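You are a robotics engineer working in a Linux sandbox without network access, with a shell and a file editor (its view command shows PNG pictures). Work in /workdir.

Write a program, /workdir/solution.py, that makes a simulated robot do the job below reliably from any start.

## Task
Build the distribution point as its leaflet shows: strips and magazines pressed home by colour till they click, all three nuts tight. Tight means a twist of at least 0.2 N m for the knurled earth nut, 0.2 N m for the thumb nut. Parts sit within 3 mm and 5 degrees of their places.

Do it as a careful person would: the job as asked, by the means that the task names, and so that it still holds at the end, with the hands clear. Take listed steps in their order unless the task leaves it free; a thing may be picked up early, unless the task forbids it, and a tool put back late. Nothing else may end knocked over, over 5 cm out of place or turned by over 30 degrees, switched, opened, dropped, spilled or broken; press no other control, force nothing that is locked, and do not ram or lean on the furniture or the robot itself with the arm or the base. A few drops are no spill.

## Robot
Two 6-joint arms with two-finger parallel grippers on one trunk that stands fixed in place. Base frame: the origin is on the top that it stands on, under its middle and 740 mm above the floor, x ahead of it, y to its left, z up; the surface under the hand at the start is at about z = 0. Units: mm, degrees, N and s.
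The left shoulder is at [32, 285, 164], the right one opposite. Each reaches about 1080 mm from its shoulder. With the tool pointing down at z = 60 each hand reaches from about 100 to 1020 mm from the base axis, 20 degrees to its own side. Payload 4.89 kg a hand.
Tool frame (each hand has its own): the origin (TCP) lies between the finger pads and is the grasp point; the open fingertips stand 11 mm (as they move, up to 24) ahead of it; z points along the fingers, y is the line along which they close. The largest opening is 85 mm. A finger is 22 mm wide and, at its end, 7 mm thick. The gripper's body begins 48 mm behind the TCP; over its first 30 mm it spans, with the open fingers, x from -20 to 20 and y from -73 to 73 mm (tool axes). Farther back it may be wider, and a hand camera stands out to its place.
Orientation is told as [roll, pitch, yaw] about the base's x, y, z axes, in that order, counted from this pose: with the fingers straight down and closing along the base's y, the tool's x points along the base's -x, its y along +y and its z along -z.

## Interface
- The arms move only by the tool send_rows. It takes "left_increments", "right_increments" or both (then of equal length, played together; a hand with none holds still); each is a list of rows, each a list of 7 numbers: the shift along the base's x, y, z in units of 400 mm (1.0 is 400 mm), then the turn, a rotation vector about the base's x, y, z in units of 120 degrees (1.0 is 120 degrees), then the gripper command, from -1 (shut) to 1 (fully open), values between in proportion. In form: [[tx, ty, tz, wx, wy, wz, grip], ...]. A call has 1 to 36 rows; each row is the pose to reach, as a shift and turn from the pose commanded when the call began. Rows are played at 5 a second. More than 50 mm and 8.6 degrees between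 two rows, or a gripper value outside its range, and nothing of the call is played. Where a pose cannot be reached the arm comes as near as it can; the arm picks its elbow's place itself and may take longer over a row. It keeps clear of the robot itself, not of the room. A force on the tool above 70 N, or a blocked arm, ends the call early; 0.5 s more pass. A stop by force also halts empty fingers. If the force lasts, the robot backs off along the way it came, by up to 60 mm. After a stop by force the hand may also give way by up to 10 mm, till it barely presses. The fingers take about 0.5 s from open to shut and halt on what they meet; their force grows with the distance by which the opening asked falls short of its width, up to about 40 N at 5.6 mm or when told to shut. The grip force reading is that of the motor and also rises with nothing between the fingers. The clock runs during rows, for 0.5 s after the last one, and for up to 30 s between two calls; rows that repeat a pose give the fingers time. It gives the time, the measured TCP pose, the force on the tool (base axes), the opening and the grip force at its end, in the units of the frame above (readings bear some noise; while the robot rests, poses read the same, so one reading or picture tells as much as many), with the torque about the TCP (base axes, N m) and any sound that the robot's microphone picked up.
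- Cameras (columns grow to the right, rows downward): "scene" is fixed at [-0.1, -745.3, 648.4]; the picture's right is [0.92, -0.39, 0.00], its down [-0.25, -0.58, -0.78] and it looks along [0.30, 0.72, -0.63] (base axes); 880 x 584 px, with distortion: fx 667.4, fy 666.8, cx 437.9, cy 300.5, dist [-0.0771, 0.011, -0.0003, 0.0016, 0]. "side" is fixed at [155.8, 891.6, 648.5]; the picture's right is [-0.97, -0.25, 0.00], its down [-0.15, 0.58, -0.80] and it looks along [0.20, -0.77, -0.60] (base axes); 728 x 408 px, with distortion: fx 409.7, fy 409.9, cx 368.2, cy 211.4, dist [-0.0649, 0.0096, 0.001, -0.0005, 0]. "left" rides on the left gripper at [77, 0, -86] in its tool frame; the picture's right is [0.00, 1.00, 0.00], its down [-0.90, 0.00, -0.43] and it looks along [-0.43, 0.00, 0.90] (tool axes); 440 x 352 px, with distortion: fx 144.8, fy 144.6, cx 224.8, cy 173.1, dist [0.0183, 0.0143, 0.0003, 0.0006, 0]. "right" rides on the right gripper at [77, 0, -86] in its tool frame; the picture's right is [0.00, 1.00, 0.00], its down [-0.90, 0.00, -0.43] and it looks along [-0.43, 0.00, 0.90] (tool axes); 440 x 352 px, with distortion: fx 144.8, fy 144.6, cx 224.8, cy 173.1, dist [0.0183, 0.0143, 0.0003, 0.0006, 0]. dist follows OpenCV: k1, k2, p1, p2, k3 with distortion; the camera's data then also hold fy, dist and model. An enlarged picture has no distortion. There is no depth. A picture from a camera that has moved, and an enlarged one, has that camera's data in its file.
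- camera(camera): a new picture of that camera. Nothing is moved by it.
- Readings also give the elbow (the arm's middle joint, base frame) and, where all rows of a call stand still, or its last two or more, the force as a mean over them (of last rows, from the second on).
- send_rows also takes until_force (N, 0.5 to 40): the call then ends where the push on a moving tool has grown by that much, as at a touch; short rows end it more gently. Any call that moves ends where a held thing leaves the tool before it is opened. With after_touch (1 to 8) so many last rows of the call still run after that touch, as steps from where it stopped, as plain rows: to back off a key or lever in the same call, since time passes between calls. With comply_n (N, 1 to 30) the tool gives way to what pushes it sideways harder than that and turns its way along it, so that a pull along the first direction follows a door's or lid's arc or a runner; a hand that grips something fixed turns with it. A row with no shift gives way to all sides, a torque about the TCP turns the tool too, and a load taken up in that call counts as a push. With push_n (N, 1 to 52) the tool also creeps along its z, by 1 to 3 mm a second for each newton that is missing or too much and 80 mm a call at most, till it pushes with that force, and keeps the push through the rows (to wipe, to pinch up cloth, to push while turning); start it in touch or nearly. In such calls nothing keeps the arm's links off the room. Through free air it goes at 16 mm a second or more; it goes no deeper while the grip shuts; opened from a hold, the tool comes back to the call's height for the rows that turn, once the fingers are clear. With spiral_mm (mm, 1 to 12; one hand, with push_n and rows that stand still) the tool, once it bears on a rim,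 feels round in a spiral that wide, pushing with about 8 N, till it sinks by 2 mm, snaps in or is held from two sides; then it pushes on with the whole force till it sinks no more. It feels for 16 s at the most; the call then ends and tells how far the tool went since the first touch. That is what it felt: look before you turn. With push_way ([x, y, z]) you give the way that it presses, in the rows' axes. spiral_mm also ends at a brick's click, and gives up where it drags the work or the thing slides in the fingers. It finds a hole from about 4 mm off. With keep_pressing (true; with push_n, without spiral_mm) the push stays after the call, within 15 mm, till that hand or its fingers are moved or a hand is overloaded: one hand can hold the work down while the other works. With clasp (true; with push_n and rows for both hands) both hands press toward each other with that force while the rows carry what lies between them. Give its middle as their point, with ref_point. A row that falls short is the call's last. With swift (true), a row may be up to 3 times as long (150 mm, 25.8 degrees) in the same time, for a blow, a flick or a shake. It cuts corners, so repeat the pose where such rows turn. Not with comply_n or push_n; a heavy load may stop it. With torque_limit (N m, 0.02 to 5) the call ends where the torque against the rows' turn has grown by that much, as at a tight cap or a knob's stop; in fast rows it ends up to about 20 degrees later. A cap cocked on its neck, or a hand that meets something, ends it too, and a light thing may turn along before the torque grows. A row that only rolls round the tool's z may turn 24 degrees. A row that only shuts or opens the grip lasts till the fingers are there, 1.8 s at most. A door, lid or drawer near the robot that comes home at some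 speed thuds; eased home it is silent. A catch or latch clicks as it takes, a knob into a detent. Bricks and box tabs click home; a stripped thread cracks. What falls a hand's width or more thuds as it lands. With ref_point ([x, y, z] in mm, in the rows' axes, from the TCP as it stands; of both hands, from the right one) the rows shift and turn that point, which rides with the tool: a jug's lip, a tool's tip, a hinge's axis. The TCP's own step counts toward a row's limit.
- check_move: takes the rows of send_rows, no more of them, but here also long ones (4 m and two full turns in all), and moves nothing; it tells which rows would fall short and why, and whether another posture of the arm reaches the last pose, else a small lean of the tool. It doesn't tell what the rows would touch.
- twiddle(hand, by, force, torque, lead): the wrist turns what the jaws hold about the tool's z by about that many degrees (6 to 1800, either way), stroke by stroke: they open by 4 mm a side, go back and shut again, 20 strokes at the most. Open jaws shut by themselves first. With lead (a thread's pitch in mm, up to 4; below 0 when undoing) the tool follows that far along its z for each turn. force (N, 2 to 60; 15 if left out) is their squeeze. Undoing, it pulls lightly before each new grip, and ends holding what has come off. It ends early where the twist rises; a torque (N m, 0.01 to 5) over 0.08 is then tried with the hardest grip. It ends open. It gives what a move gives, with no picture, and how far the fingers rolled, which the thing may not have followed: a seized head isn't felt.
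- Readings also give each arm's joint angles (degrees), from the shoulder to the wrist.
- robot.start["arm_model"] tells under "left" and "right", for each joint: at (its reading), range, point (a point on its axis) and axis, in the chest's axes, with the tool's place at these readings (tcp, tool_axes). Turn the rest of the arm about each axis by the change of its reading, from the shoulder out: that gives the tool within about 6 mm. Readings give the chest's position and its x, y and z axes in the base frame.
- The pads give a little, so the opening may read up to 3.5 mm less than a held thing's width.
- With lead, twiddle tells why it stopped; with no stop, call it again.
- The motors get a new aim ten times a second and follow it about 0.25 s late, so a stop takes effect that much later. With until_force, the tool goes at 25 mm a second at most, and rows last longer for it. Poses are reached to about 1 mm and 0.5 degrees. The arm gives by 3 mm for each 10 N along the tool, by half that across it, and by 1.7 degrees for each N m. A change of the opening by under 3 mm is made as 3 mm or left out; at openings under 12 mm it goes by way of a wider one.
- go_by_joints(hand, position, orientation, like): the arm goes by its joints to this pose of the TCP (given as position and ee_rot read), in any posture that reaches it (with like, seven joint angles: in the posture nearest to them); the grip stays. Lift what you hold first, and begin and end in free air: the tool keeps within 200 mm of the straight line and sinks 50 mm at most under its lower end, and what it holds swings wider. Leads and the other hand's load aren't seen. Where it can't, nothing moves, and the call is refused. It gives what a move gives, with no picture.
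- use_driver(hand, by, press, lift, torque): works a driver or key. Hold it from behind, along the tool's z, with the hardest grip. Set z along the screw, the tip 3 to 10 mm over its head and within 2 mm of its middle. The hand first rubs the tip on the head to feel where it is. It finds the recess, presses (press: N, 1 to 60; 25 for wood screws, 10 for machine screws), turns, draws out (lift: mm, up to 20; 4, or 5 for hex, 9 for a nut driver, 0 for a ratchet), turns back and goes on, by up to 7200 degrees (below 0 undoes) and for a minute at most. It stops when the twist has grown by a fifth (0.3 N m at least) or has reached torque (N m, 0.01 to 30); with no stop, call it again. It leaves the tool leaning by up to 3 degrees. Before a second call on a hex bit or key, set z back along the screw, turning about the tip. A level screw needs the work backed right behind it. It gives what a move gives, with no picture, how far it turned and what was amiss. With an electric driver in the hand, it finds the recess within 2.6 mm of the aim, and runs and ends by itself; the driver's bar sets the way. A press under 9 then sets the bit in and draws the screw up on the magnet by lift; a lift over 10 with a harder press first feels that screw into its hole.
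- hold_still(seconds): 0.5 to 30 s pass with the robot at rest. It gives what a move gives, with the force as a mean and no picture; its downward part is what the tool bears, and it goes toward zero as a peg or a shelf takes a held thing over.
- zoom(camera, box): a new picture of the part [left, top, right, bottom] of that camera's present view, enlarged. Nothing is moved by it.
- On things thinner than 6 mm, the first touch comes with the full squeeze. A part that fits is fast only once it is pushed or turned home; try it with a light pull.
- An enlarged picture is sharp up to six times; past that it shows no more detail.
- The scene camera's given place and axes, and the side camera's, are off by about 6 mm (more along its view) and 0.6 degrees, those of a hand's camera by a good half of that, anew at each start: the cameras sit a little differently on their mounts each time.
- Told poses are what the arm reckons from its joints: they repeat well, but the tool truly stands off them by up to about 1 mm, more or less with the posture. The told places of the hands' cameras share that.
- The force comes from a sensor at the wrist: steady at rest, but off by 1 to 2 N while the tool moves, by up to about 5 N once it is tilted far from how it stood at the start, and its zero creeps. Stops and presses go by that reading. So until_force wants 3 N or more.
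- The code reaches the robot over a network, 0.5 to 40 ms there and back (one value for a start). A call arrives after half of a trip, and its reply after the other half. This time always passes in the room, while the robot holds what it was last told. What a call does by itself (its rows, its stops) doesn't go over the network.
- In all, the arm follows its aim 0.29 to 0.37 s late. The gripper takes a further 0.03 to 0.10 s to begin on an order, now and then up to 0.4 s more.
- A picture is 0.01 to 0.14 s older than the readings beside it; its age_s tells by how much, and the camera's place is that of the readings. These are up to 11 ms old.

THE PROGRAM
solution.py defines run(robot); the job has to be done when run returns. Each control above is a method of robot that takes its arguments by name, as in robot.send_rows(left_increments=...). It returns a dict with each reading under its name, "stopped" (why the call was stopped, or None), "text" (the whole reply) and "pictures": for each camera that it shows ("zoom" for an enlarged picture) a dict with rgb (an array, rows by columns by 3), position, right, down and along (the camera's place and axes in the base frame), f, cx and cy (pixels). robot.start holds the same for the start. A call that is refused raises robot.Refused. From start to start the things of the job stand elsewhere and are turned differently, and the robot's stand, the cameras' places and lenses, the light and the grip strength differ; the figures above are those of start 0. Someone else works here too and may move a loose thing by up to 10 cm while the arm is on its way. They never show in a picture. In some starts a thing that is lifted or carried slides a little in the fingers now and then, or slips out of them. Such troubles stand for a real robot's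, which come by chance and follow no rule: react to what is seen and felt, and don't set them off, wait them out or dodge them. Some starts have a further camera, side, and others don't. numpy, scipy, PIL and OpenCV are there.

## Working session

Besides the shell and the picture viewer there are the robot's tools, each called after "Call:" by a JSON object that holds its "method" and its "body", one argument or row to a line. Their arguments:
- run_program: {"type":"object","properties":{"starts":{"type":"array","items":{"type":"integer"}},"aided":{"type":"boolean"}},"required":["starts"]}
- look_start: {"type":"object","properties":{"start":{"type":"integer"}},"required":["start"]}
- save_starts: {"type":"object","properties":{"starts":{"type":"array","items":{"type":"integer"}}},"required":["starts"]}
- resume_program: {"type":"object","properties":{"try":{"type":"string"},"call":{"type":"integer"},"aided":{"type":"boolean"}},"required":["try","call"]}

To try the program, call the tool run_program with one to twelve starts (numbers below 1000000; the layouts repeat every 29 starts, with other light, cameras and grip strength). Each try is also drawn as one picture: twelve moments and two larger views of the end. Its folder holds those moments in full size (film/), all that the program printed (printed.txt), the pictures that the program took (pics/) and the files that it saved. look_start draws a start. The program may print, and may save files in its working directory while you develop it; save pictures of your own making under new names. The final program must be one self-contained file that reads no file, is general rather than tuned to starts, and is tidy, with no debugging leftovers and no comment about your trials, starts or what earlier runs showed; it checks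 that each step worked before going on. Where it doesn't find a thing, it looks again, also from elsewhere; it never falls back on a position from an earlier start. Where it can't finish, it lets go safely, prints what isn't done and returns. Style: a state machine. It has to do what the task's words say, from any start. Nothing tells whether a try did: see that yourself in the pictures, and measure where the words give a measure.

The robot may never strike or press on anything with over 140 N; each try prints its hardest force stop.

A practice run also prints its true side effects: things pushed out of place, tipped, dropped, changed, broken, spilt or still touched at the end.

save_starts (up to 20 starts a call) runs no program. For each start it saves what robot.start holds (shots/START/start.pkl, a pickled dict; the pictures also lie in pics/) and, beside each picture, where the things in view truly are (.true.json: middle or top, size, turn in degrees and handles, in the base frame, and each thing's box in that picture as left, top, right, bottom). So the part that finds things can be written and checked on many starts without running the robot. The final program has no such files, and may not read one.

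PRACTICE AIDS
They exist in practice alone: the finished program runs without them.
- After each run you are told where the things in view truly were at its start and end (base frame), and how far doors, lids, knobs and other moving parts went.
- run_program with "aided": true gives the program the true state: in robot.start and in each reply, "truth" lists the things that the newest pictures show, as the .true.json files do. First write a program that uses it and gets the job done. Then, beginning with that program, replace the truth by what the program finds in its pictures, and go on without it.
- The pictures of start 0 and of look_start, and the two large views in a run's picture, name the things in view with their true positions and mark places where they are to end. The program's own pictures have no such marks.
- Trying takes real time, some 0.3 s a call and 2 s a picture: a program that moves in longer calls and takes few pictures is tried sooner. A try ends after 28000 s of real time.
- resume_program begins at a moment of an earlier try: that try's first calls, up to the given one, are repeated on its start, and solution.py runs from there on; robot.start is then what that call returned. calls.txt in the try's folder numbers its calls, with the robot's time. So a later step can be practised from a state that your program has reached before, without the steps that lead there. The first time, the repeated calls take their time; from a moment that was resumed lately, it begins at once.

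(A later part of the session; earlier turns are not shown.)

```bash
cd /workdir/dev; cat d_arm.py
```

```text
# -------------------------------------------------------------------------------------------------- arms

TOOL_DOWN = pose(np.diag([-1.0, 1.0, -1.0]))
CAMERA = shift(77, 0, -86) @ turn(Y, -25.5) @ turn(Z, 90)       # a hand camera in its tool's frame, as it is told
FULL_OPENING = 85.3
MAX_ROWS = 36


class Trouble(Exception):
    """A step did not work out; the state machine decides what to do about it."""


def fingertip(opening):
    """How far the fingertips stand ahead of the TCP at this opening."""
    return math.sqrt(57.5 ** 2 - (opening / 2 - 5.7) ** 2) - 33.0


@functools.lru_cache
def hand_balls(opening):
    """Balls (x, y, z, radius) in the tool frame that cover the hand; the fingers are given as points."""
    tip, half = fingertip(opening), opening / 2
    finger = [(x, half + y, tip - z, 0) for x in (-11, 0, 11) for y in (0, 7) for z in (0, 9, 18, 28)]
    finger += [(x, half + 13.5, tip - z, 0) for x in (-7, 7) for z in (11, 20, 30)]
    finger += [(0, half + 7, tip - 42, 13), (0, half + 22, tip - 50, 11), (0, half / 2 + 42, tip / 2 - 58, 11),
               (0, 59, -80, 13), (9, half * 0.7 + 8, tip - 62, 11), (-9, half * 0.7 + 8, tip - 62, 11), (0, 22, -80, 21)]
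    body = [(0, 0, -68, 20), (0, 0, -115, 41), (0, 0, -145, 41), (84, 0, -104, 24), (55, 0, -118, 12),
            (-44, 0, -104, 20), (-44, 0, -122, 20)]
    return np.array(finger + [(x, -y, z, r) for x, y, z, r in finger] + body, float)


@functools.lru_cache
def hand_solid(opening):
    """What the hand hides from its own camera, in the tool frame."""
    tip, half = fingertip(opening), opening / 2
    return Solid(mirrored([(-11, 11, half, half + 7, tip - 38, tip, "~"), (-8, 8, half + 6, half + 14, tip - 38, tip - 8, "~"),
                           (-19, 19, half - 2, half + 36, -90, tip - 40, "~"), (-15, 15, half, half + 16, -90, tip - 35, "~")],
                          y=True) + [(-20, 20, -73, 73, -90, -48, "~")])


def chain(start, end, radius, count):
    return np.c_[np.linspace(start, end, count), np.full(count, radius)]


def moved(balls, by):
    return np.c_[apply(by, balls[:, :3]), balls[:, 3]]


def ball_gap(a, b):
    return (np.linalg.norm(a[:, None, :3] - b[:, :3], axis=2) - a[:, 3:] - b[:, 3]).min()


TRUNK = np.vstack([chain((0, 0, 10), (0, 0, 40), 42, 3), chain((-75, 0, 80), (0, 0, 80), 22, 5),
                   chain((-15, 0, 100), (-250, 0, 800), 24, 24)])


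class Arm:
    """One arm: its kinematics, its readings and its moves.

    A stance is (azimuth, reach, height, pitch, bend, roll): the wrist's centre in cylinder coordinates about
    the arm's column, and the three wrist angles. The right arm is treated as the left one's mirror image.
    """

    def __init__(self, robot, side):
        self.robot, self.side = robot, side
        self.mirror = np.array([1.0, 1.0 if side == "left" else -1.0, 1.0])
        model = robot.start["arm_model"][side]
        column, shoulder, _, elbow, wrist1, wrist2, wrist3 = np.array(model["point"]) * self.mirror
        across = np.array(model["axis"][1]) * self.mirror * self.mirror[1]
        self.column = column + np.array(robot.start["chest position"]) * self.mirror
        self.upper = np.linalg.norm(np.cross(elbow - shoulder, across))
        self.fore = np.linalg.norm(wrist1 - elbow)
        self.sideways = abs((wrist2 - column) @ across)
        self.knuckle = abs((wrist3 - wrist2) @ model["axis"][5] if side == "left" else
                           (wrist3 - wrist2) * self.mirror @ model["axis"][5])
        self.tool = np.linalg.norm(np.array(model["tcp"]) * self.mirror - wrist3) + self.knuckle
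        self.lens = robot.start["pictures"][side]
        self.read(robot.start)
        self.at = self.measured                 # where the tool stands when nothing pushes it
        self.grip = 1.0
        self.mount, self.calibrated = np.eye(4), False      # how the camera truly sits against what is told of it
        self.part, self.hold = None, None       # what the fingers hold, and its pose in the tool frame

    # kinematics

    def stance(self, tool):
        x_axis, z_axis, at = (tool[:3, k] * self.mirror for k in (0, 2, 3))
        centre = at - self.tool * z_axis - self.column
        reach = math.sqrt(max(centre[0] ** 2 + centre[1] ** 2 - self.sideways ** 2, 0.0))
        azimuth = math.atan2(centre[1], centre[0]) + math.atan2(self.sideways, reach)
        out = np.array([math.cos(azimuth), math.sin(azimuth), 0.0])
        across = np.array([-out[1], out[0], 0.0])
        knuckle = unit(np.cross(z_axis, across))
        angles = (math.atan2(knuckle @ out, knuckle[2]), math.acos(np.clip(-z_axis @ across, -1, 1)),
                  math.atan2(x_axis @ np.cross(z_axis, knuckle), -x_axis @ knuckle))
        pitch, bend, roll = np.degrees(angles)
        return np.array([wrap(math.degrees(azimuth)), reach, centre[2], wrap(pitch - 90) + 90, bend, roll])

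    def _frame(self, stance):
        azimuth, pitch, bend, roll = np.radians(stance[[0, 3, 4, 5]])
        out = np.array([math.cos(azimuth), math.sin(azimuth), 0.0])
        across = np.array([-out[1], out[0], 0.0])
        knuckle = out * math.sin(pitch) + Z * math.cos(pitch)
        down = out * math.cos(pitch) - Z * math.sin(pitch)
        z_axis = down * math.sin(bend) - across * math.cos(bend)
        x_axis = (down * math.cos(bend) + across * math.sin(bend)) * -math.sin(roll) - knuckle * math.cos(roll)
        centre = self.column + stance[1] * out - self.sideways * across + stance[2] * Z
        return out, across, knuckle, x_axis, z_axis, centre

    def tool_pose(self, stance):
        x_axis, z_axis, centre = (v * self.mirror for v in self._frame(stance)[3:])
        return pose(np.c_[x_axis, np.cross(z_axis, x_axis), z_axis], centre + self.tool * z_axis)

    def _shoulder_and_elbow(self, stance):
        pitch = math.radians(stance[3])
        out, up = stance[1] - self.knuckle * math.sin(pitch), stance[2] - self.knuckle * math.cos(pitch)
        cosine = (out ** 2 + up ** 2 - self.upper ** 2 - self.fore ** 2) / (2 * self.upper * self.fore)
        elbow = math.acos(np.clip(cosine, -1, 1))
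        lead = math.atan2(self.fore * math.sin(elbow), self.upper + self.fore * math.cos(elbow))
        return math.degrees(math.atan2(out, up) - lead), math.degrees(elbow)

    def slack(self, stance):
        """Degrees to the nearest limit of the joints' useful ranges (below 0 beyond it)."""
        shoulder, elbow = self._shoulder_and_elbow(stance)
        wrist = 90 + shoulder + elbow - stance[3]
        return min(160 - abs(stance[0]), shoulder + 78, 105 - shoulder, elbow - 16, 158 - elbow, wrist + 55, 262 - wrist,
                   stance[4] - 22, 158 - stance[4], 169 - abs(stance[5]), stance[1] - 60)

    def links(self, stance):
        """Balls that cover the column with the shoulder and upper arm, the forearm, and the wrist."""
        out, across, knuckle, _, z_axis, centre = self._frame(stance)
        lean = math.radians(self._shoulder_and_elbow(stance)[0])
        shoulder = self.column - 138 * across
        elbow = shoulder + self.upper * (out * math.sin(lean) + Z * math.cos(lean))
        wrist2 = centre - self.knuckle * knuckle
        wrist1 = wrist2 + 127 * across
        inner = [chain(self.column - 140 * Z, self.column + 10 * Z, 68, 4), chain(self.column, shoulder - 10 * across, 61, 4),
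                 chain(shoulder, elbow, 52, 9), chain(elbow - 10 * across, elbow + 135 * across, 60, 4)]
        fore = [chain(elbow + 131 * across, wrist1, 42, 9)]
        wrist = [chain(wrist1 + 15 * across, wrist2, 43, 4), chain(wrist2 - 18 * knuckle, centre, 43, 4),
                 chain(centre - 18 * z_axis, centre + 75 * z_axis, 43, 3)]
        return [np.vstack(balls) * (*self.mirror, 1) for balls in (inner, fore, wrist)]

    def body(self, tool=None, opening=None):
        """Balls that cover the whole arm and its hand."""
        tool = self.at if tool is None else tool
        hand = moved(hand_balls(self.opening if opening is None else opening), tool)
        return np.vstack(self.links(self.stance(tool)) + [hand])

    # readings and moves

    def read(self, reply):
        turned = Rotation.from_euler("xyz", reply[self.side + "_ee_rot"], degrees=True).as_matrix()
        self.measured = pose(turned, reply[self.side + "_position"]) @ TOOL_DOWN
        self.opening = reply[self.side + "_width"]
        self.force = np.array(reply.get(self.side + "_mean force", reply[self.side + "_force"]))
        self.moment = np.array(reply[self.side + "_moment"])
        self.reply = reply
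        return reply

    def rows(self, path):
        """The path as rows; their rotation vectors run on steadily past half a turn."""
        rows, last = [], np.zeros(3)
        for tool in path:
            turned = rotvec_of(tool @ inv(self.at))
            last = min(turned, turned - 360 * unit(turned), key=lambda option: np.linalg.norm(option - last))
            rows.append([*map(float, (tool[:3, 3] - self.at[:3, 3]) / 400), *map(float, last / 120), self.grip])
        return rows

    def send(self, path, opening=None, **options):
        """Plays one row for each pose of the path; an opening of 0 shuts the fingers with their whole force."""
        if opening is not None:
            self.grip = float(np.clip(2 * opening / FULL_OPENING - 1, -1, 1))
        reply = self.read(self.robot.send_rows(**{self.side + "_increments": self.rows(path)}, **options))
        distance, angle = gap(path[-1], self.measured)
        arrived = not reply["stopped"] and "push_n" not in options and distance < 2.0 and angle < 1.0
        self.at = path[-1] if arrived else self.measured
        return reply

    def line(self, goal, step=25.0):
        """Poses on the straight way to the goal, starting and ending gently."""
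        twist = np.r_[goal[:3, 3] - self.at[:3, 3], rotvec_of(goal @ inv(self.at))]
        count = math.ceil(max(np.linalg.norm(twist[:3]) / step, np.linalg.norm(twist[3:]) / 6, 1e-6))
        shares = (np.arange(count + 1) + 0.5).clip(max=count) / count if count > 1 else [1.0]
        return [pose(from_twist(twist * s)[:3, :3] @ self.at[:3, :3], self.at[:3, 3] + twist[:3] * s) for s in shares]

    def follow(self, path, opening=None):
        """Goes along the path through free air and comes to rest at its end."""
        path = list(path) + [path[-1]]
        while path:
            turns = 120 * np.array(self.rows(path[:MAX_ROWS]))[:, 3:6]
            playable = (np.linalg.norm(np.diff(turns, axis=0), axis=1) < 8.4) & (np.linalg.norm(turns[1:], axis=1) < 170)
            count = 1 + int(np.cumprod(playable).sum())
            reply = self.send(path[:count], opening)
            distance, angle = gap(path[count - 1], self.measured)
            if reply["stopped"] or distance > 6 or angle > 3:
                raise Trouble(f"the {self.side} arm did not get through: {reply['stopped'] or 'it fell short'}")
            path = path[count:]

    def slide(self, goal, opening=None, step=25.0):
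        self.follow(self.line(goal, step), opening)

    def set_fingers(self, opening):
        self.send([self.at], opening)

    def sweep(self, stances, step=42.0):
        """Poses along the stances, spaced as one row may go."""
        stances = np.array(stances)
        fine = np.vstack([np.linspace(a, b, 12, endpoint=False) for a, b in zip(stances, stances[1:])] + [stances[-1]])
        poses = [self.tool_pose(s) for s in fine]
        steps = [gap(a, b) for a, b in zip(poses, poses[1:])]
        length = np.r_[0, np.cumsum([max(distance / step, angle / 7.2, 1e-6) for distance, angle in steps])]
        count = math.ceil(length[-1])
        marks = (np.arange(count + 1) + 0.5).clip(max=count) * length[-1] / count
        return np.array([np.interp(marks, length, column) for column in fine.T]).T

    def can_play(self, path):
        """Whether the robot finds all of the path within its reach and clear of itself."""
        keep = np.unique(np.linspace(0, len(path) - 1, min(len(path), 30)).round().astype(int))
        reply = self.robot.check_move(**{self.side + "_increments": self.rows([path[i] for i in keep])})
        return "would fall short" not in reply["text"]

    def feel(self, way, force, step=3.0):
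        """Shifts the tool by that way until it meets the force; tells whether it did."""
        count = min(MAX_ROWS - 1, math.ceil(np.linalg.norm(way) / step))
        path = [pose(at=np.multiply(way, k / count)) @ self.at for k in range(1, count + 1)]
        stopped = self.send(path + path[-1:], until_force=force)["stopped"]
        if stopped and "force" not in stopped:
            raise Trouble(f"the {self.side} arm was stopped: {stopped}")
        return bool(stopped)
```

```bash
cd /workdir/dev; cat e_room.py; cat q1.py
```

```text
# -------------------------------------------------------------------------------------------------- room

TABLE_X, TABLE_Y = np.arange(-100, 760, 5.0), np.arange(-1400, 1000, 5.0)
BACK_LEAN = math.radians(25)    # leaflets that stand at the back lean away at least this far
BACK_TOP = 270.0
AMPLE = 12.0                    # so much room to spare is as good as any
HOVER = 70.0                    # how far before a grip the hand stops to look
HAND_GAP = 46.0                 # between two hands along a part that both hold
PARKS = [np.array([azimuth, 330.0, 520.0, 90.0, 90.0, 0.0]) for azimuth in (35, 5, 80, 130)]


class Room:
    """What is known of the table and the things on it, and how the arms can move among them."""

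    def __init__(self, robot):
        self.arms = Arm(robot, "right"), Arm(robot, "left")
        self.case, self.parts = Thing("case", CASE, "grey"), make_parts()
        self.things = [self.case, *self.parts]
        self.cells = lattice(TABLE_X, TABLE_Y, [0.0])[:, :, 0]
        self.bare = np.zeros(self.cells.shape[:2], np.uint8)    # the table is known to be clear of anything else
        self.foot = np.full(len(TABLE_Y), 450.0)                # where that ends at the back, for each y
        self.wall = TABLE_X[-1]

    def other(self, arm):
        return self.arms[arm is self.arms[0]]

    def placed(self):
        """The things that lie on the table or sit in the case, with their poses."""
        if self.case.pose is not None:
            yield from ((part, self.case.pose @ part.seat) for part in self.parts if part.seated)
        yield from ((thing, thing.pose) for thing in self.things if thing.pose is not None)

    def footprint(self, thing, at, margin):
        """A map of the table's cells that lie within the margin of the thing."""
        corners = (apply(at, thing.solid.corners)[:, 1::-1] - (TABLE_Y[0], TABLE_X[0])) / 5
        hull = cv2.convexHull(corners.round().astype(np.int32))
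        cells = cv2.fillConvexPoly(np.zeros_like(self.bare), hull, 1)
        return cv2.polylines(cells, [hull], True, 1, 1 + round(margin / 2.5))

    def note_bare(self, cells):
        self.bare |= cells
        blocked = cv2.dilate(self.bare, np.ones((24, 1)), anchor=(0, 0)) == 0
        blocked[TABLE_X < 450], blocked[-1] = False, True
        self.foot = TABLE_X[blocked.argmax(0)]
        self.wall = max(self.foot.max(), 700.0)

    # room to spare

    def from_back(self, balls):
        """How far the balls are from the wall and from what stands before it."""
        x, y, z, radius = balls[balls[:, 0] + balls[:, 3] > self.foot.min() - 40].T[:, :, None]
        ahead = np.maximum((self.foot[::2] - x) * math.cos(BACK_LEAN) + z * math.sin(BACK_LEAN), z - BACK_TOP)
        distance = np.minimum(np.hypot(np.maximum(ahead, 0), np.maximum(np.abs(y - TABLE_Y[::2]) - 5, 0)), self.wall - x)
        return (distance - radius).min(initial=99.0)

    def from_things(self, balls, but):
        nearest = 99.0
        balls = balls[balls[:, 2] - balls[:, 3] < 150]
        for thing, at in self.placed():
            if thing is not but and len(balls):
                local = apply(inv(at), balls[:, :3])
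                near = (np.abs(local - thing.middle) - thing.size / 2).max(1) - balls[:, 3] < 30
                if near.any():
                    nearest = min(nearest, (thing.block.distance(local[near]) - balls[near, 3]).min())
        return nearest

    def spare(self, arm, tool, opening, part=None, hold=None, other=None, careful=False):
        """The room to spare at a pose, up to AMPLE; below 0 the arm cannot be there.

        The part rides in the hand if its hold is given, and other holds the balls of the other arm.
        A careful move may bring the fingers close to things and the part into touch with them.
        """
        stance = arm.stance(tool)
        if arm.slack(stance) < 0:
            return arm.slack(stance) - 50
        inner, fore, wrist = arm.links(stance)
        hand = moved(hand_balls(round(opening)), tool)
        load = moved(part.hull, tool @ hold) if hold is not None else hand[:0]
        outer = np.vstack([hand, load, wrist])
        low = np.vstack([hand, wrist]) if careful else outer
        things = min(self.from_things(low, part), 99 if careful else (low[:, 2] - low[:, 3]).min())
        gaps = [AMPLE, 2 * arm.slack(stance), 4 * (things - 0.5) if careful else things - 8,
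                self.from_back(np.vstack([outer, fore])) - 6, ball_gap(np.vstack([outer, fore]), TRUNK) - 12,
                ball_gap(outer, inner) - 10, ball_gap(np.vstack([hand[hand[:, 3] > 0], load]), fore) - 10]
        if other is not None:
            gaps.append(ball_gap(np.vstack([outer, fore, inner]), other) - 25)
        return min(gaps)

    def best_park(self, arm, tools):
        """Where the other arm can wait while this one goes to those poses, and the room between them."""
        other = self.other(arm)
        balls = np.vstack([arm.body(tool, 50) for tool in tools])
        parks = sorted(PARKS, key=lambda park: gap(other.tool_pose(park), other.at)[0] > 20)
        rooms = [min(AMPLE, ball_gap(balls, other.body(other.tool_pose(park), 50)) - 30) for park in parks]
        return other.tool_pose(parks[np.argmax(rooms)]), max(rooms)

    def spare_for(self, arm, poses, part):
        """The least room for a careful step through (tool, opening, hold) poses, with the other arm parked."""
        least = AMPLE
        for tool, opening, hold in poses:
            least = min(least, self.spare(arm, tool, opening, part, hold, careful=True))
            if least < 0:
                return least
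        return min(least, self.best_park(arm, [poses[0][0], poses[-1][0]])[1])

    # routes

    @staticmethod
    def routes(start, end):
        """Lists of stances that lead from one stance to another, the plainer ones first."""
        yield [start, end]
        for height in (250, 330, 430, 560):
            first, last = (np.r_[s[:2], max(s[2], height), s[3:]] for s in (start, end))
            yield [start, first, last, end]
            for reach in (330, 240, 450):
                near, far = (np.r_[s[0], reach, s[2:]] for s in (first, last))
                yield [start, first, (near + far) / 2, last, end]
                yield [start, first, near, far, last, end]
                yield [start, near, far, last, end]
                yield [start, first, near, far, end]
        dice = np.random.default_rng(0)
        for _ in range(150):
            first, last = (s + dice.normal(0, (15, 110, 0, 10, 10, 25)) + (0, 0, dice.uniform(0, 250), 0, 0, 0)
                           for s in (start, end))
            yield [start, first, last, end]

    def travel(self, arm, goal, opening=None):
        """Takes the tool to the goal through free air, with the other arm where it stands."""
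        other = self.other(arm)
        other_balls = np.vstack([other.body()] + [moved(other.part.hull, other.at @ other.hold)] if other.part else [other.body()])
        width = max(arm.opening, opening or 0)

        def spare(tool):
            return self.spare(arm, tool, width, arm.part, arm.hold, other_balls)

        least = min(0.0, spare(arm.at), spare(goal)) - 1
        refusals = 0
        for stances in self.routes(arm.stance(arm.at), arm.stance(goal)):
            if any(spare(arm.tool_pose(stance)) < least for stance in stances[1:-1]):
                continue
            path = [arm.tool_pose(stance) for stance in arm.sweep(stances)]
            if all(spare(tool) >= least for tool in path[::-1]):
                if arm.can_play(path):
                    return arm.follow(path, opening)
                refusals += 1
                if refusals == 6:
                    break
        raise Trouble(f"no free way was found for the {arm.side} arm")

    def make_way(self, arm, tools):
        """Parks the other arm clear of these poses."""
        other, park = self.other(arm), self.best_park(arm, tools)[0]
        if gap(other.at, park)[0] > 20:
            self.travel(other, park)

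    # grips

    def seat_options(self, arm, part, hold):
        """(merit, yaw) for the ways round in which the arm can fit the part with this hold, the best first."""
        options = []
        for yaw in range(0, 360, 30 if part.kind is NUT else 180):
            tool = self.case.pose @ part.seat @ turn(Z, yaw) @ inv(hold)
            poses = [(shift(z=over_posts(part)) @ tool, part.kind.width, hold), (tool, part.kind.width + 5, hold)]
            if part.kind is NUT:
                poses += [(tool @ turn(Z, roll), 38, None) for roll in (130, 100, 70, 35, -20)]
            rolls = [arm.stance(p[0])[5] for p in poses]
            room = self.spare_for(arm, poses, part) if np.ptp(rolls) < 180 else -1
            if room >= 0:
                options.append((room - abs(rolls[0] - arm.stance(arm.at)[5]) / 90, yaw))
        return sorted(options, reverse=True)

    def pick_options(self, part, busy):
        """(merit, arm, grip, opening) for ways to pick the part up, the best first; busy is the arm that last worked."""
        up = nearest_axis(part.pose[2, :3])
        upright = up[2] > 0
        if part.kind is NUT:
            ways = [(yaw, 0, 0) for yaw in range(0, 360, 30)]
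        else:
            alongs = (38, -38) if not upright else (0, 12, -12) if part.kind.snaps else (0,)
            ways = list(itertools.product((0, 180), alongs, (0, 15, -15, 30, -30) if part.kind is not COVER else (0,)))
        trials = [(abs(lean) / 3 + upright * abs(along) / 3 + (extra < 16) * 3 + (arm is not busy), arm, yaw, along, lean, extra)
                  for arm in self.arms for yaw, along, lean in ways for extra in (16, 9)]
        options = []
        for cost, arm, yaw, along, lean, extra in sorted(trials, key=lambda trial: trial[0]):
            if len(options) >= 3 and options[0][0] > AMPLE - cost - 1:
                break
            grip, width = part.grip(up, yaw, along, lean), part.width(up)
            tool, back = part.pose @ grip, shift(z=-HOVER / 2)
            poses = [(tool, width + extra, None), (tool @ back, width + extra, None),
                     (shift(z=lift_of(part)) @ tool, width, inv(grip)), (tool @ back @ back, width + extra, None)]
            room = self.spare_for(arm, poses, part)
            if room >= 0:
                if upright and not self.seat_options(arm, part, inv(grip)):
                    cost += 30
                cost += abs(arm.stance(tool)[5] - arm.stance(arm.at)[5]) / 120 + arm.stance(tool)[1] / 300
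                options = sorted(options + [(room - cost, arm, grip, width + extra)], key=lambda option: -option[0])
        return options

    def meetings(self, giver):
        """(merit, giver's tool, taker's grip) for ways to pass the giver's part on upright, the best first."""
        taker, part, hold = self.other(giver), giver.part, giver.hold
        held_at = inv(hold)[0, 3]
        along = held_at - math.copysign(HAND_GAP, held_at)
        top, side = Z, nearest_axis(-hold[2, :3])
        across = -giver.mirror[1] * Y
        options = []
        for yaw, tilt, swing, x, y, z in itertools.product((0, 180), (45, 30, 60), (0, 25, -25), (330, 260), (0, -120, 120), (250, 330)):
            cost = abs(tilt - 45) / 10 + abs(swing) / 15 + (x != 330) + abs(y) / 100 + (z != 250)
            options.append((cost, yaw, tilt, swing, x, y, z))
        found = []
        for cost, yaw, tilt, swing, x, y, z in sorted(options):
            sine, cosine = math.sin(math.radians(tilt)), math.cos(math.radians(tilt))
            new_side, new_top = Z * cosine - across * sine, Z * sine + across * cosine
            turned = np.c_[new_side, new_top, np.cross(new_side, new_top)] @ np.array([side, top, np.cross(side, top)])
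            at = on_table(x, y, swing) @ pose(turned, z * Z)
            given, grip = at @ inv(hold), part.grip(Z, yaw, along)
            taken, back = at @ grip, shift(z=-HOVER)
            apart = ball_gap(giver.body(given, 48), taker.body(taken, 40))
            room = min(self.spare(giver, given, 48, part, hold), self.spare(giver, given @ back, 48), 4 * apart,
                       self.spare(taker, taken, 40, part, inv(grip)), self.spare(taker, taken @ back, 40))
            if room >= 0:
                cost += abs(taker.stance(taken)[5]) / 120 + 5 * (not self.seat_options(taker, part, inv(grip)))
                found.append((room - cost, given, grip))
            if len(found) == 6:
                break
        return sorted(found, key=lambda option: -option[0])

    def free_spot(self, arm):
        """A pose of the tool in which it sets its part down with room round it."""
        part, hold = arm.part, arm.hold
        up = nearest_axis(-hold[2, :3])
        taken = np.bitwise_or.reduce([self.footprint(thing, at, 10) for thing, at in self.placed()])
        free = self.bare & ~taken & (self.cells[..., 0] > 120) & (self.cells[..., 0] < self.foot - 30)
        spots = self.cells[::6, ::6][free[::6, ::6] > 0]
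        middle = (320, self.case.pose[1, 3] / 2, 0)
        for x, y, _ in sorted(spots, key=lambda spot: np.linalg.norm(spot - middle)):
            for yaw in (0, 180, 90, 270):
                at = on_table(x, y, yaw) @ part.resting(up)
                if free[self.footprint(part, at, 20) > 0].all():
                    poses = [(shift(z=z) @ at @ inv(hold), part.width(up) + 16, hold) for z in (0, lift_of(part))]
                    if self.spare_for(arm, poses, part) > AMPLE / 2:
                        return at @ inv(hold)
        raise Trouble(f"no free spot was found for the {part.name}")


def lift_of(part):
    """How far a part is raised straight up before it is carried."""
    return 25.0 if part.kind is COVER else HOVER


def over_posts(part):
    """How far over its seat a part hangs clear of everything in the case."""
    return POST_TOP + 22 - part.seat[2, 3]
from dv import *
NAMES={'distribution case':'case','cable grommet':'grommet','earth bar':'bar','case cover':'cover','terminal strip':'strip','arrester magazine':'magazine','knurled earth nut':'earth nut','thumb nut':'thumb nut'}
class Fake:
    def __init__(s,st): s.start=st; s.rows=0
def fake_room(s,rng):
    R=Room(Fake(pickle.load(open(f'/workdir/shots/{s}/start.pkl','rb'))))
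    for a in R.arms:
        a.can_play=lambda path:True
        def follow(path,opening=None,a=a):
            a.at=path[-1]; a.robot.rows+=len(path)+3.5
            if opening is not None: a.opening=opening
        a.follow=follow
    tr=truth(s); rng.shuffle(tr); bare=np.ones_like(R.bare); leaf=[t for t in tr if 'leaflet' in t['name']]
    if not any('distribution' in t['name'] for t in leaf): leaf.append({'centre':[630,[t for t in tr if t['name']=='distribution case'][0]['centre'][1]],'size':[420,193]})
    bare[R.cells[...,0]>min(t['centre'][0] for t in leaf)+120]=0
    for t in leaf: bare[(R.cells[...,0]>t['centre'][0]-100)&(abs(R.cells[...,1]-t['centre'][1])<t['size'][0]/2+5)]=0
    R.note_bare(bare)
    for t in tr:
        k=NAMES.get(t['name'])
        th=next((x for x in R.things if k and x.name.endswith(k) and x.pose is None),None)
        if th: th.pose=on_table(*t['centre'][:2],t['yaw'])@th.resting(Z if t['tilt']<45 else Y*rng.choice([1,-1]))
    return R
if __name__=='__main__':
  for s in map(int,sys.argv[2:]):
    t0=time.time(); R=fake_room(s,np.random.default_rng(int(sys.argv[1])+s)); busy=R.arms[0]; log=[]
    for a in R.arms: a.at=shift(z=450-a.at[2,3])@a.at
    try:
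        R.travel(R.arms[1],R.arms[1].tool_pose(PARKS[0]))
        for p in R.parts:
          if p.pose is None: log.append(p.name+' unseen'); continue
          for again in range(3):
            O=R.pick_options(p,busy)
            if not O: log.append(f'{p.name} NOPICK {p.pose[:2,3]}'); p.pose=None; break
            m,a,g,op=O[0]; T=p.pose@g; busy=a
            R.make_way(a,[T,T@shift(z=-HOVER)]); R.travel(a,T@shift(z=-HOVER),op)
            up=nearest_axis(p.pose[2,:3]); a.part,a.hold,a.opening=p,inv(g),p.width(up); p.pose=None; a.at=shift(z=lift_of(p))@T
            note=f'{a.side[0]}{m:.0f}'
            if up[2]<=0:
                Mt=R.meetings(a)
                if not Mt: log.append(p.name+' NOMEET'); a.part=a.hold=None; break
                m,given,g=Mt[0]; b=R.other(a); R.make_way(a,[given]); R.travel(a,given); T=given@a.hold@g
                R.travel(b,T@shift(z=-HOVER),40); b.at=T; b.part,b.hold,b.opening=p,inv(g),p.kind.width; a.part=a.hold=None; a.opening=48; a.at=given@shift(z=-HOVER)
                a=busy=b; note+=f'>{m:.0f}'
            S=R.seat_options(a,p,a.hold)
            if S:
                T=R.case.pose@p.seat@turn(Z,S[0][1])@inv(a.hold); H=shift(z=over_posts(p))@T
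                R.make_way(a,[T,H]); R.travel(a,H); p.seated=True; a.part=a.hold=None; log.append(note+f'/{S[0][0]:.0f}'); break
            T=R.free_spot(a); H=shift(z=lift_of(p))@T; R.make_way(a,[T,H]); R.travel(a,H); p.pose=T@a.hold; a.part=a.hold=None; log.append(note+' DOWN')
    except Trouble as e: log.append(f'TROUBLE {p.name} {e}')
    print(s,'cpu',round(time.time()-t0),'s',round(R.arms[0].robot.rows/5),' '.join(log),flush=True)
```

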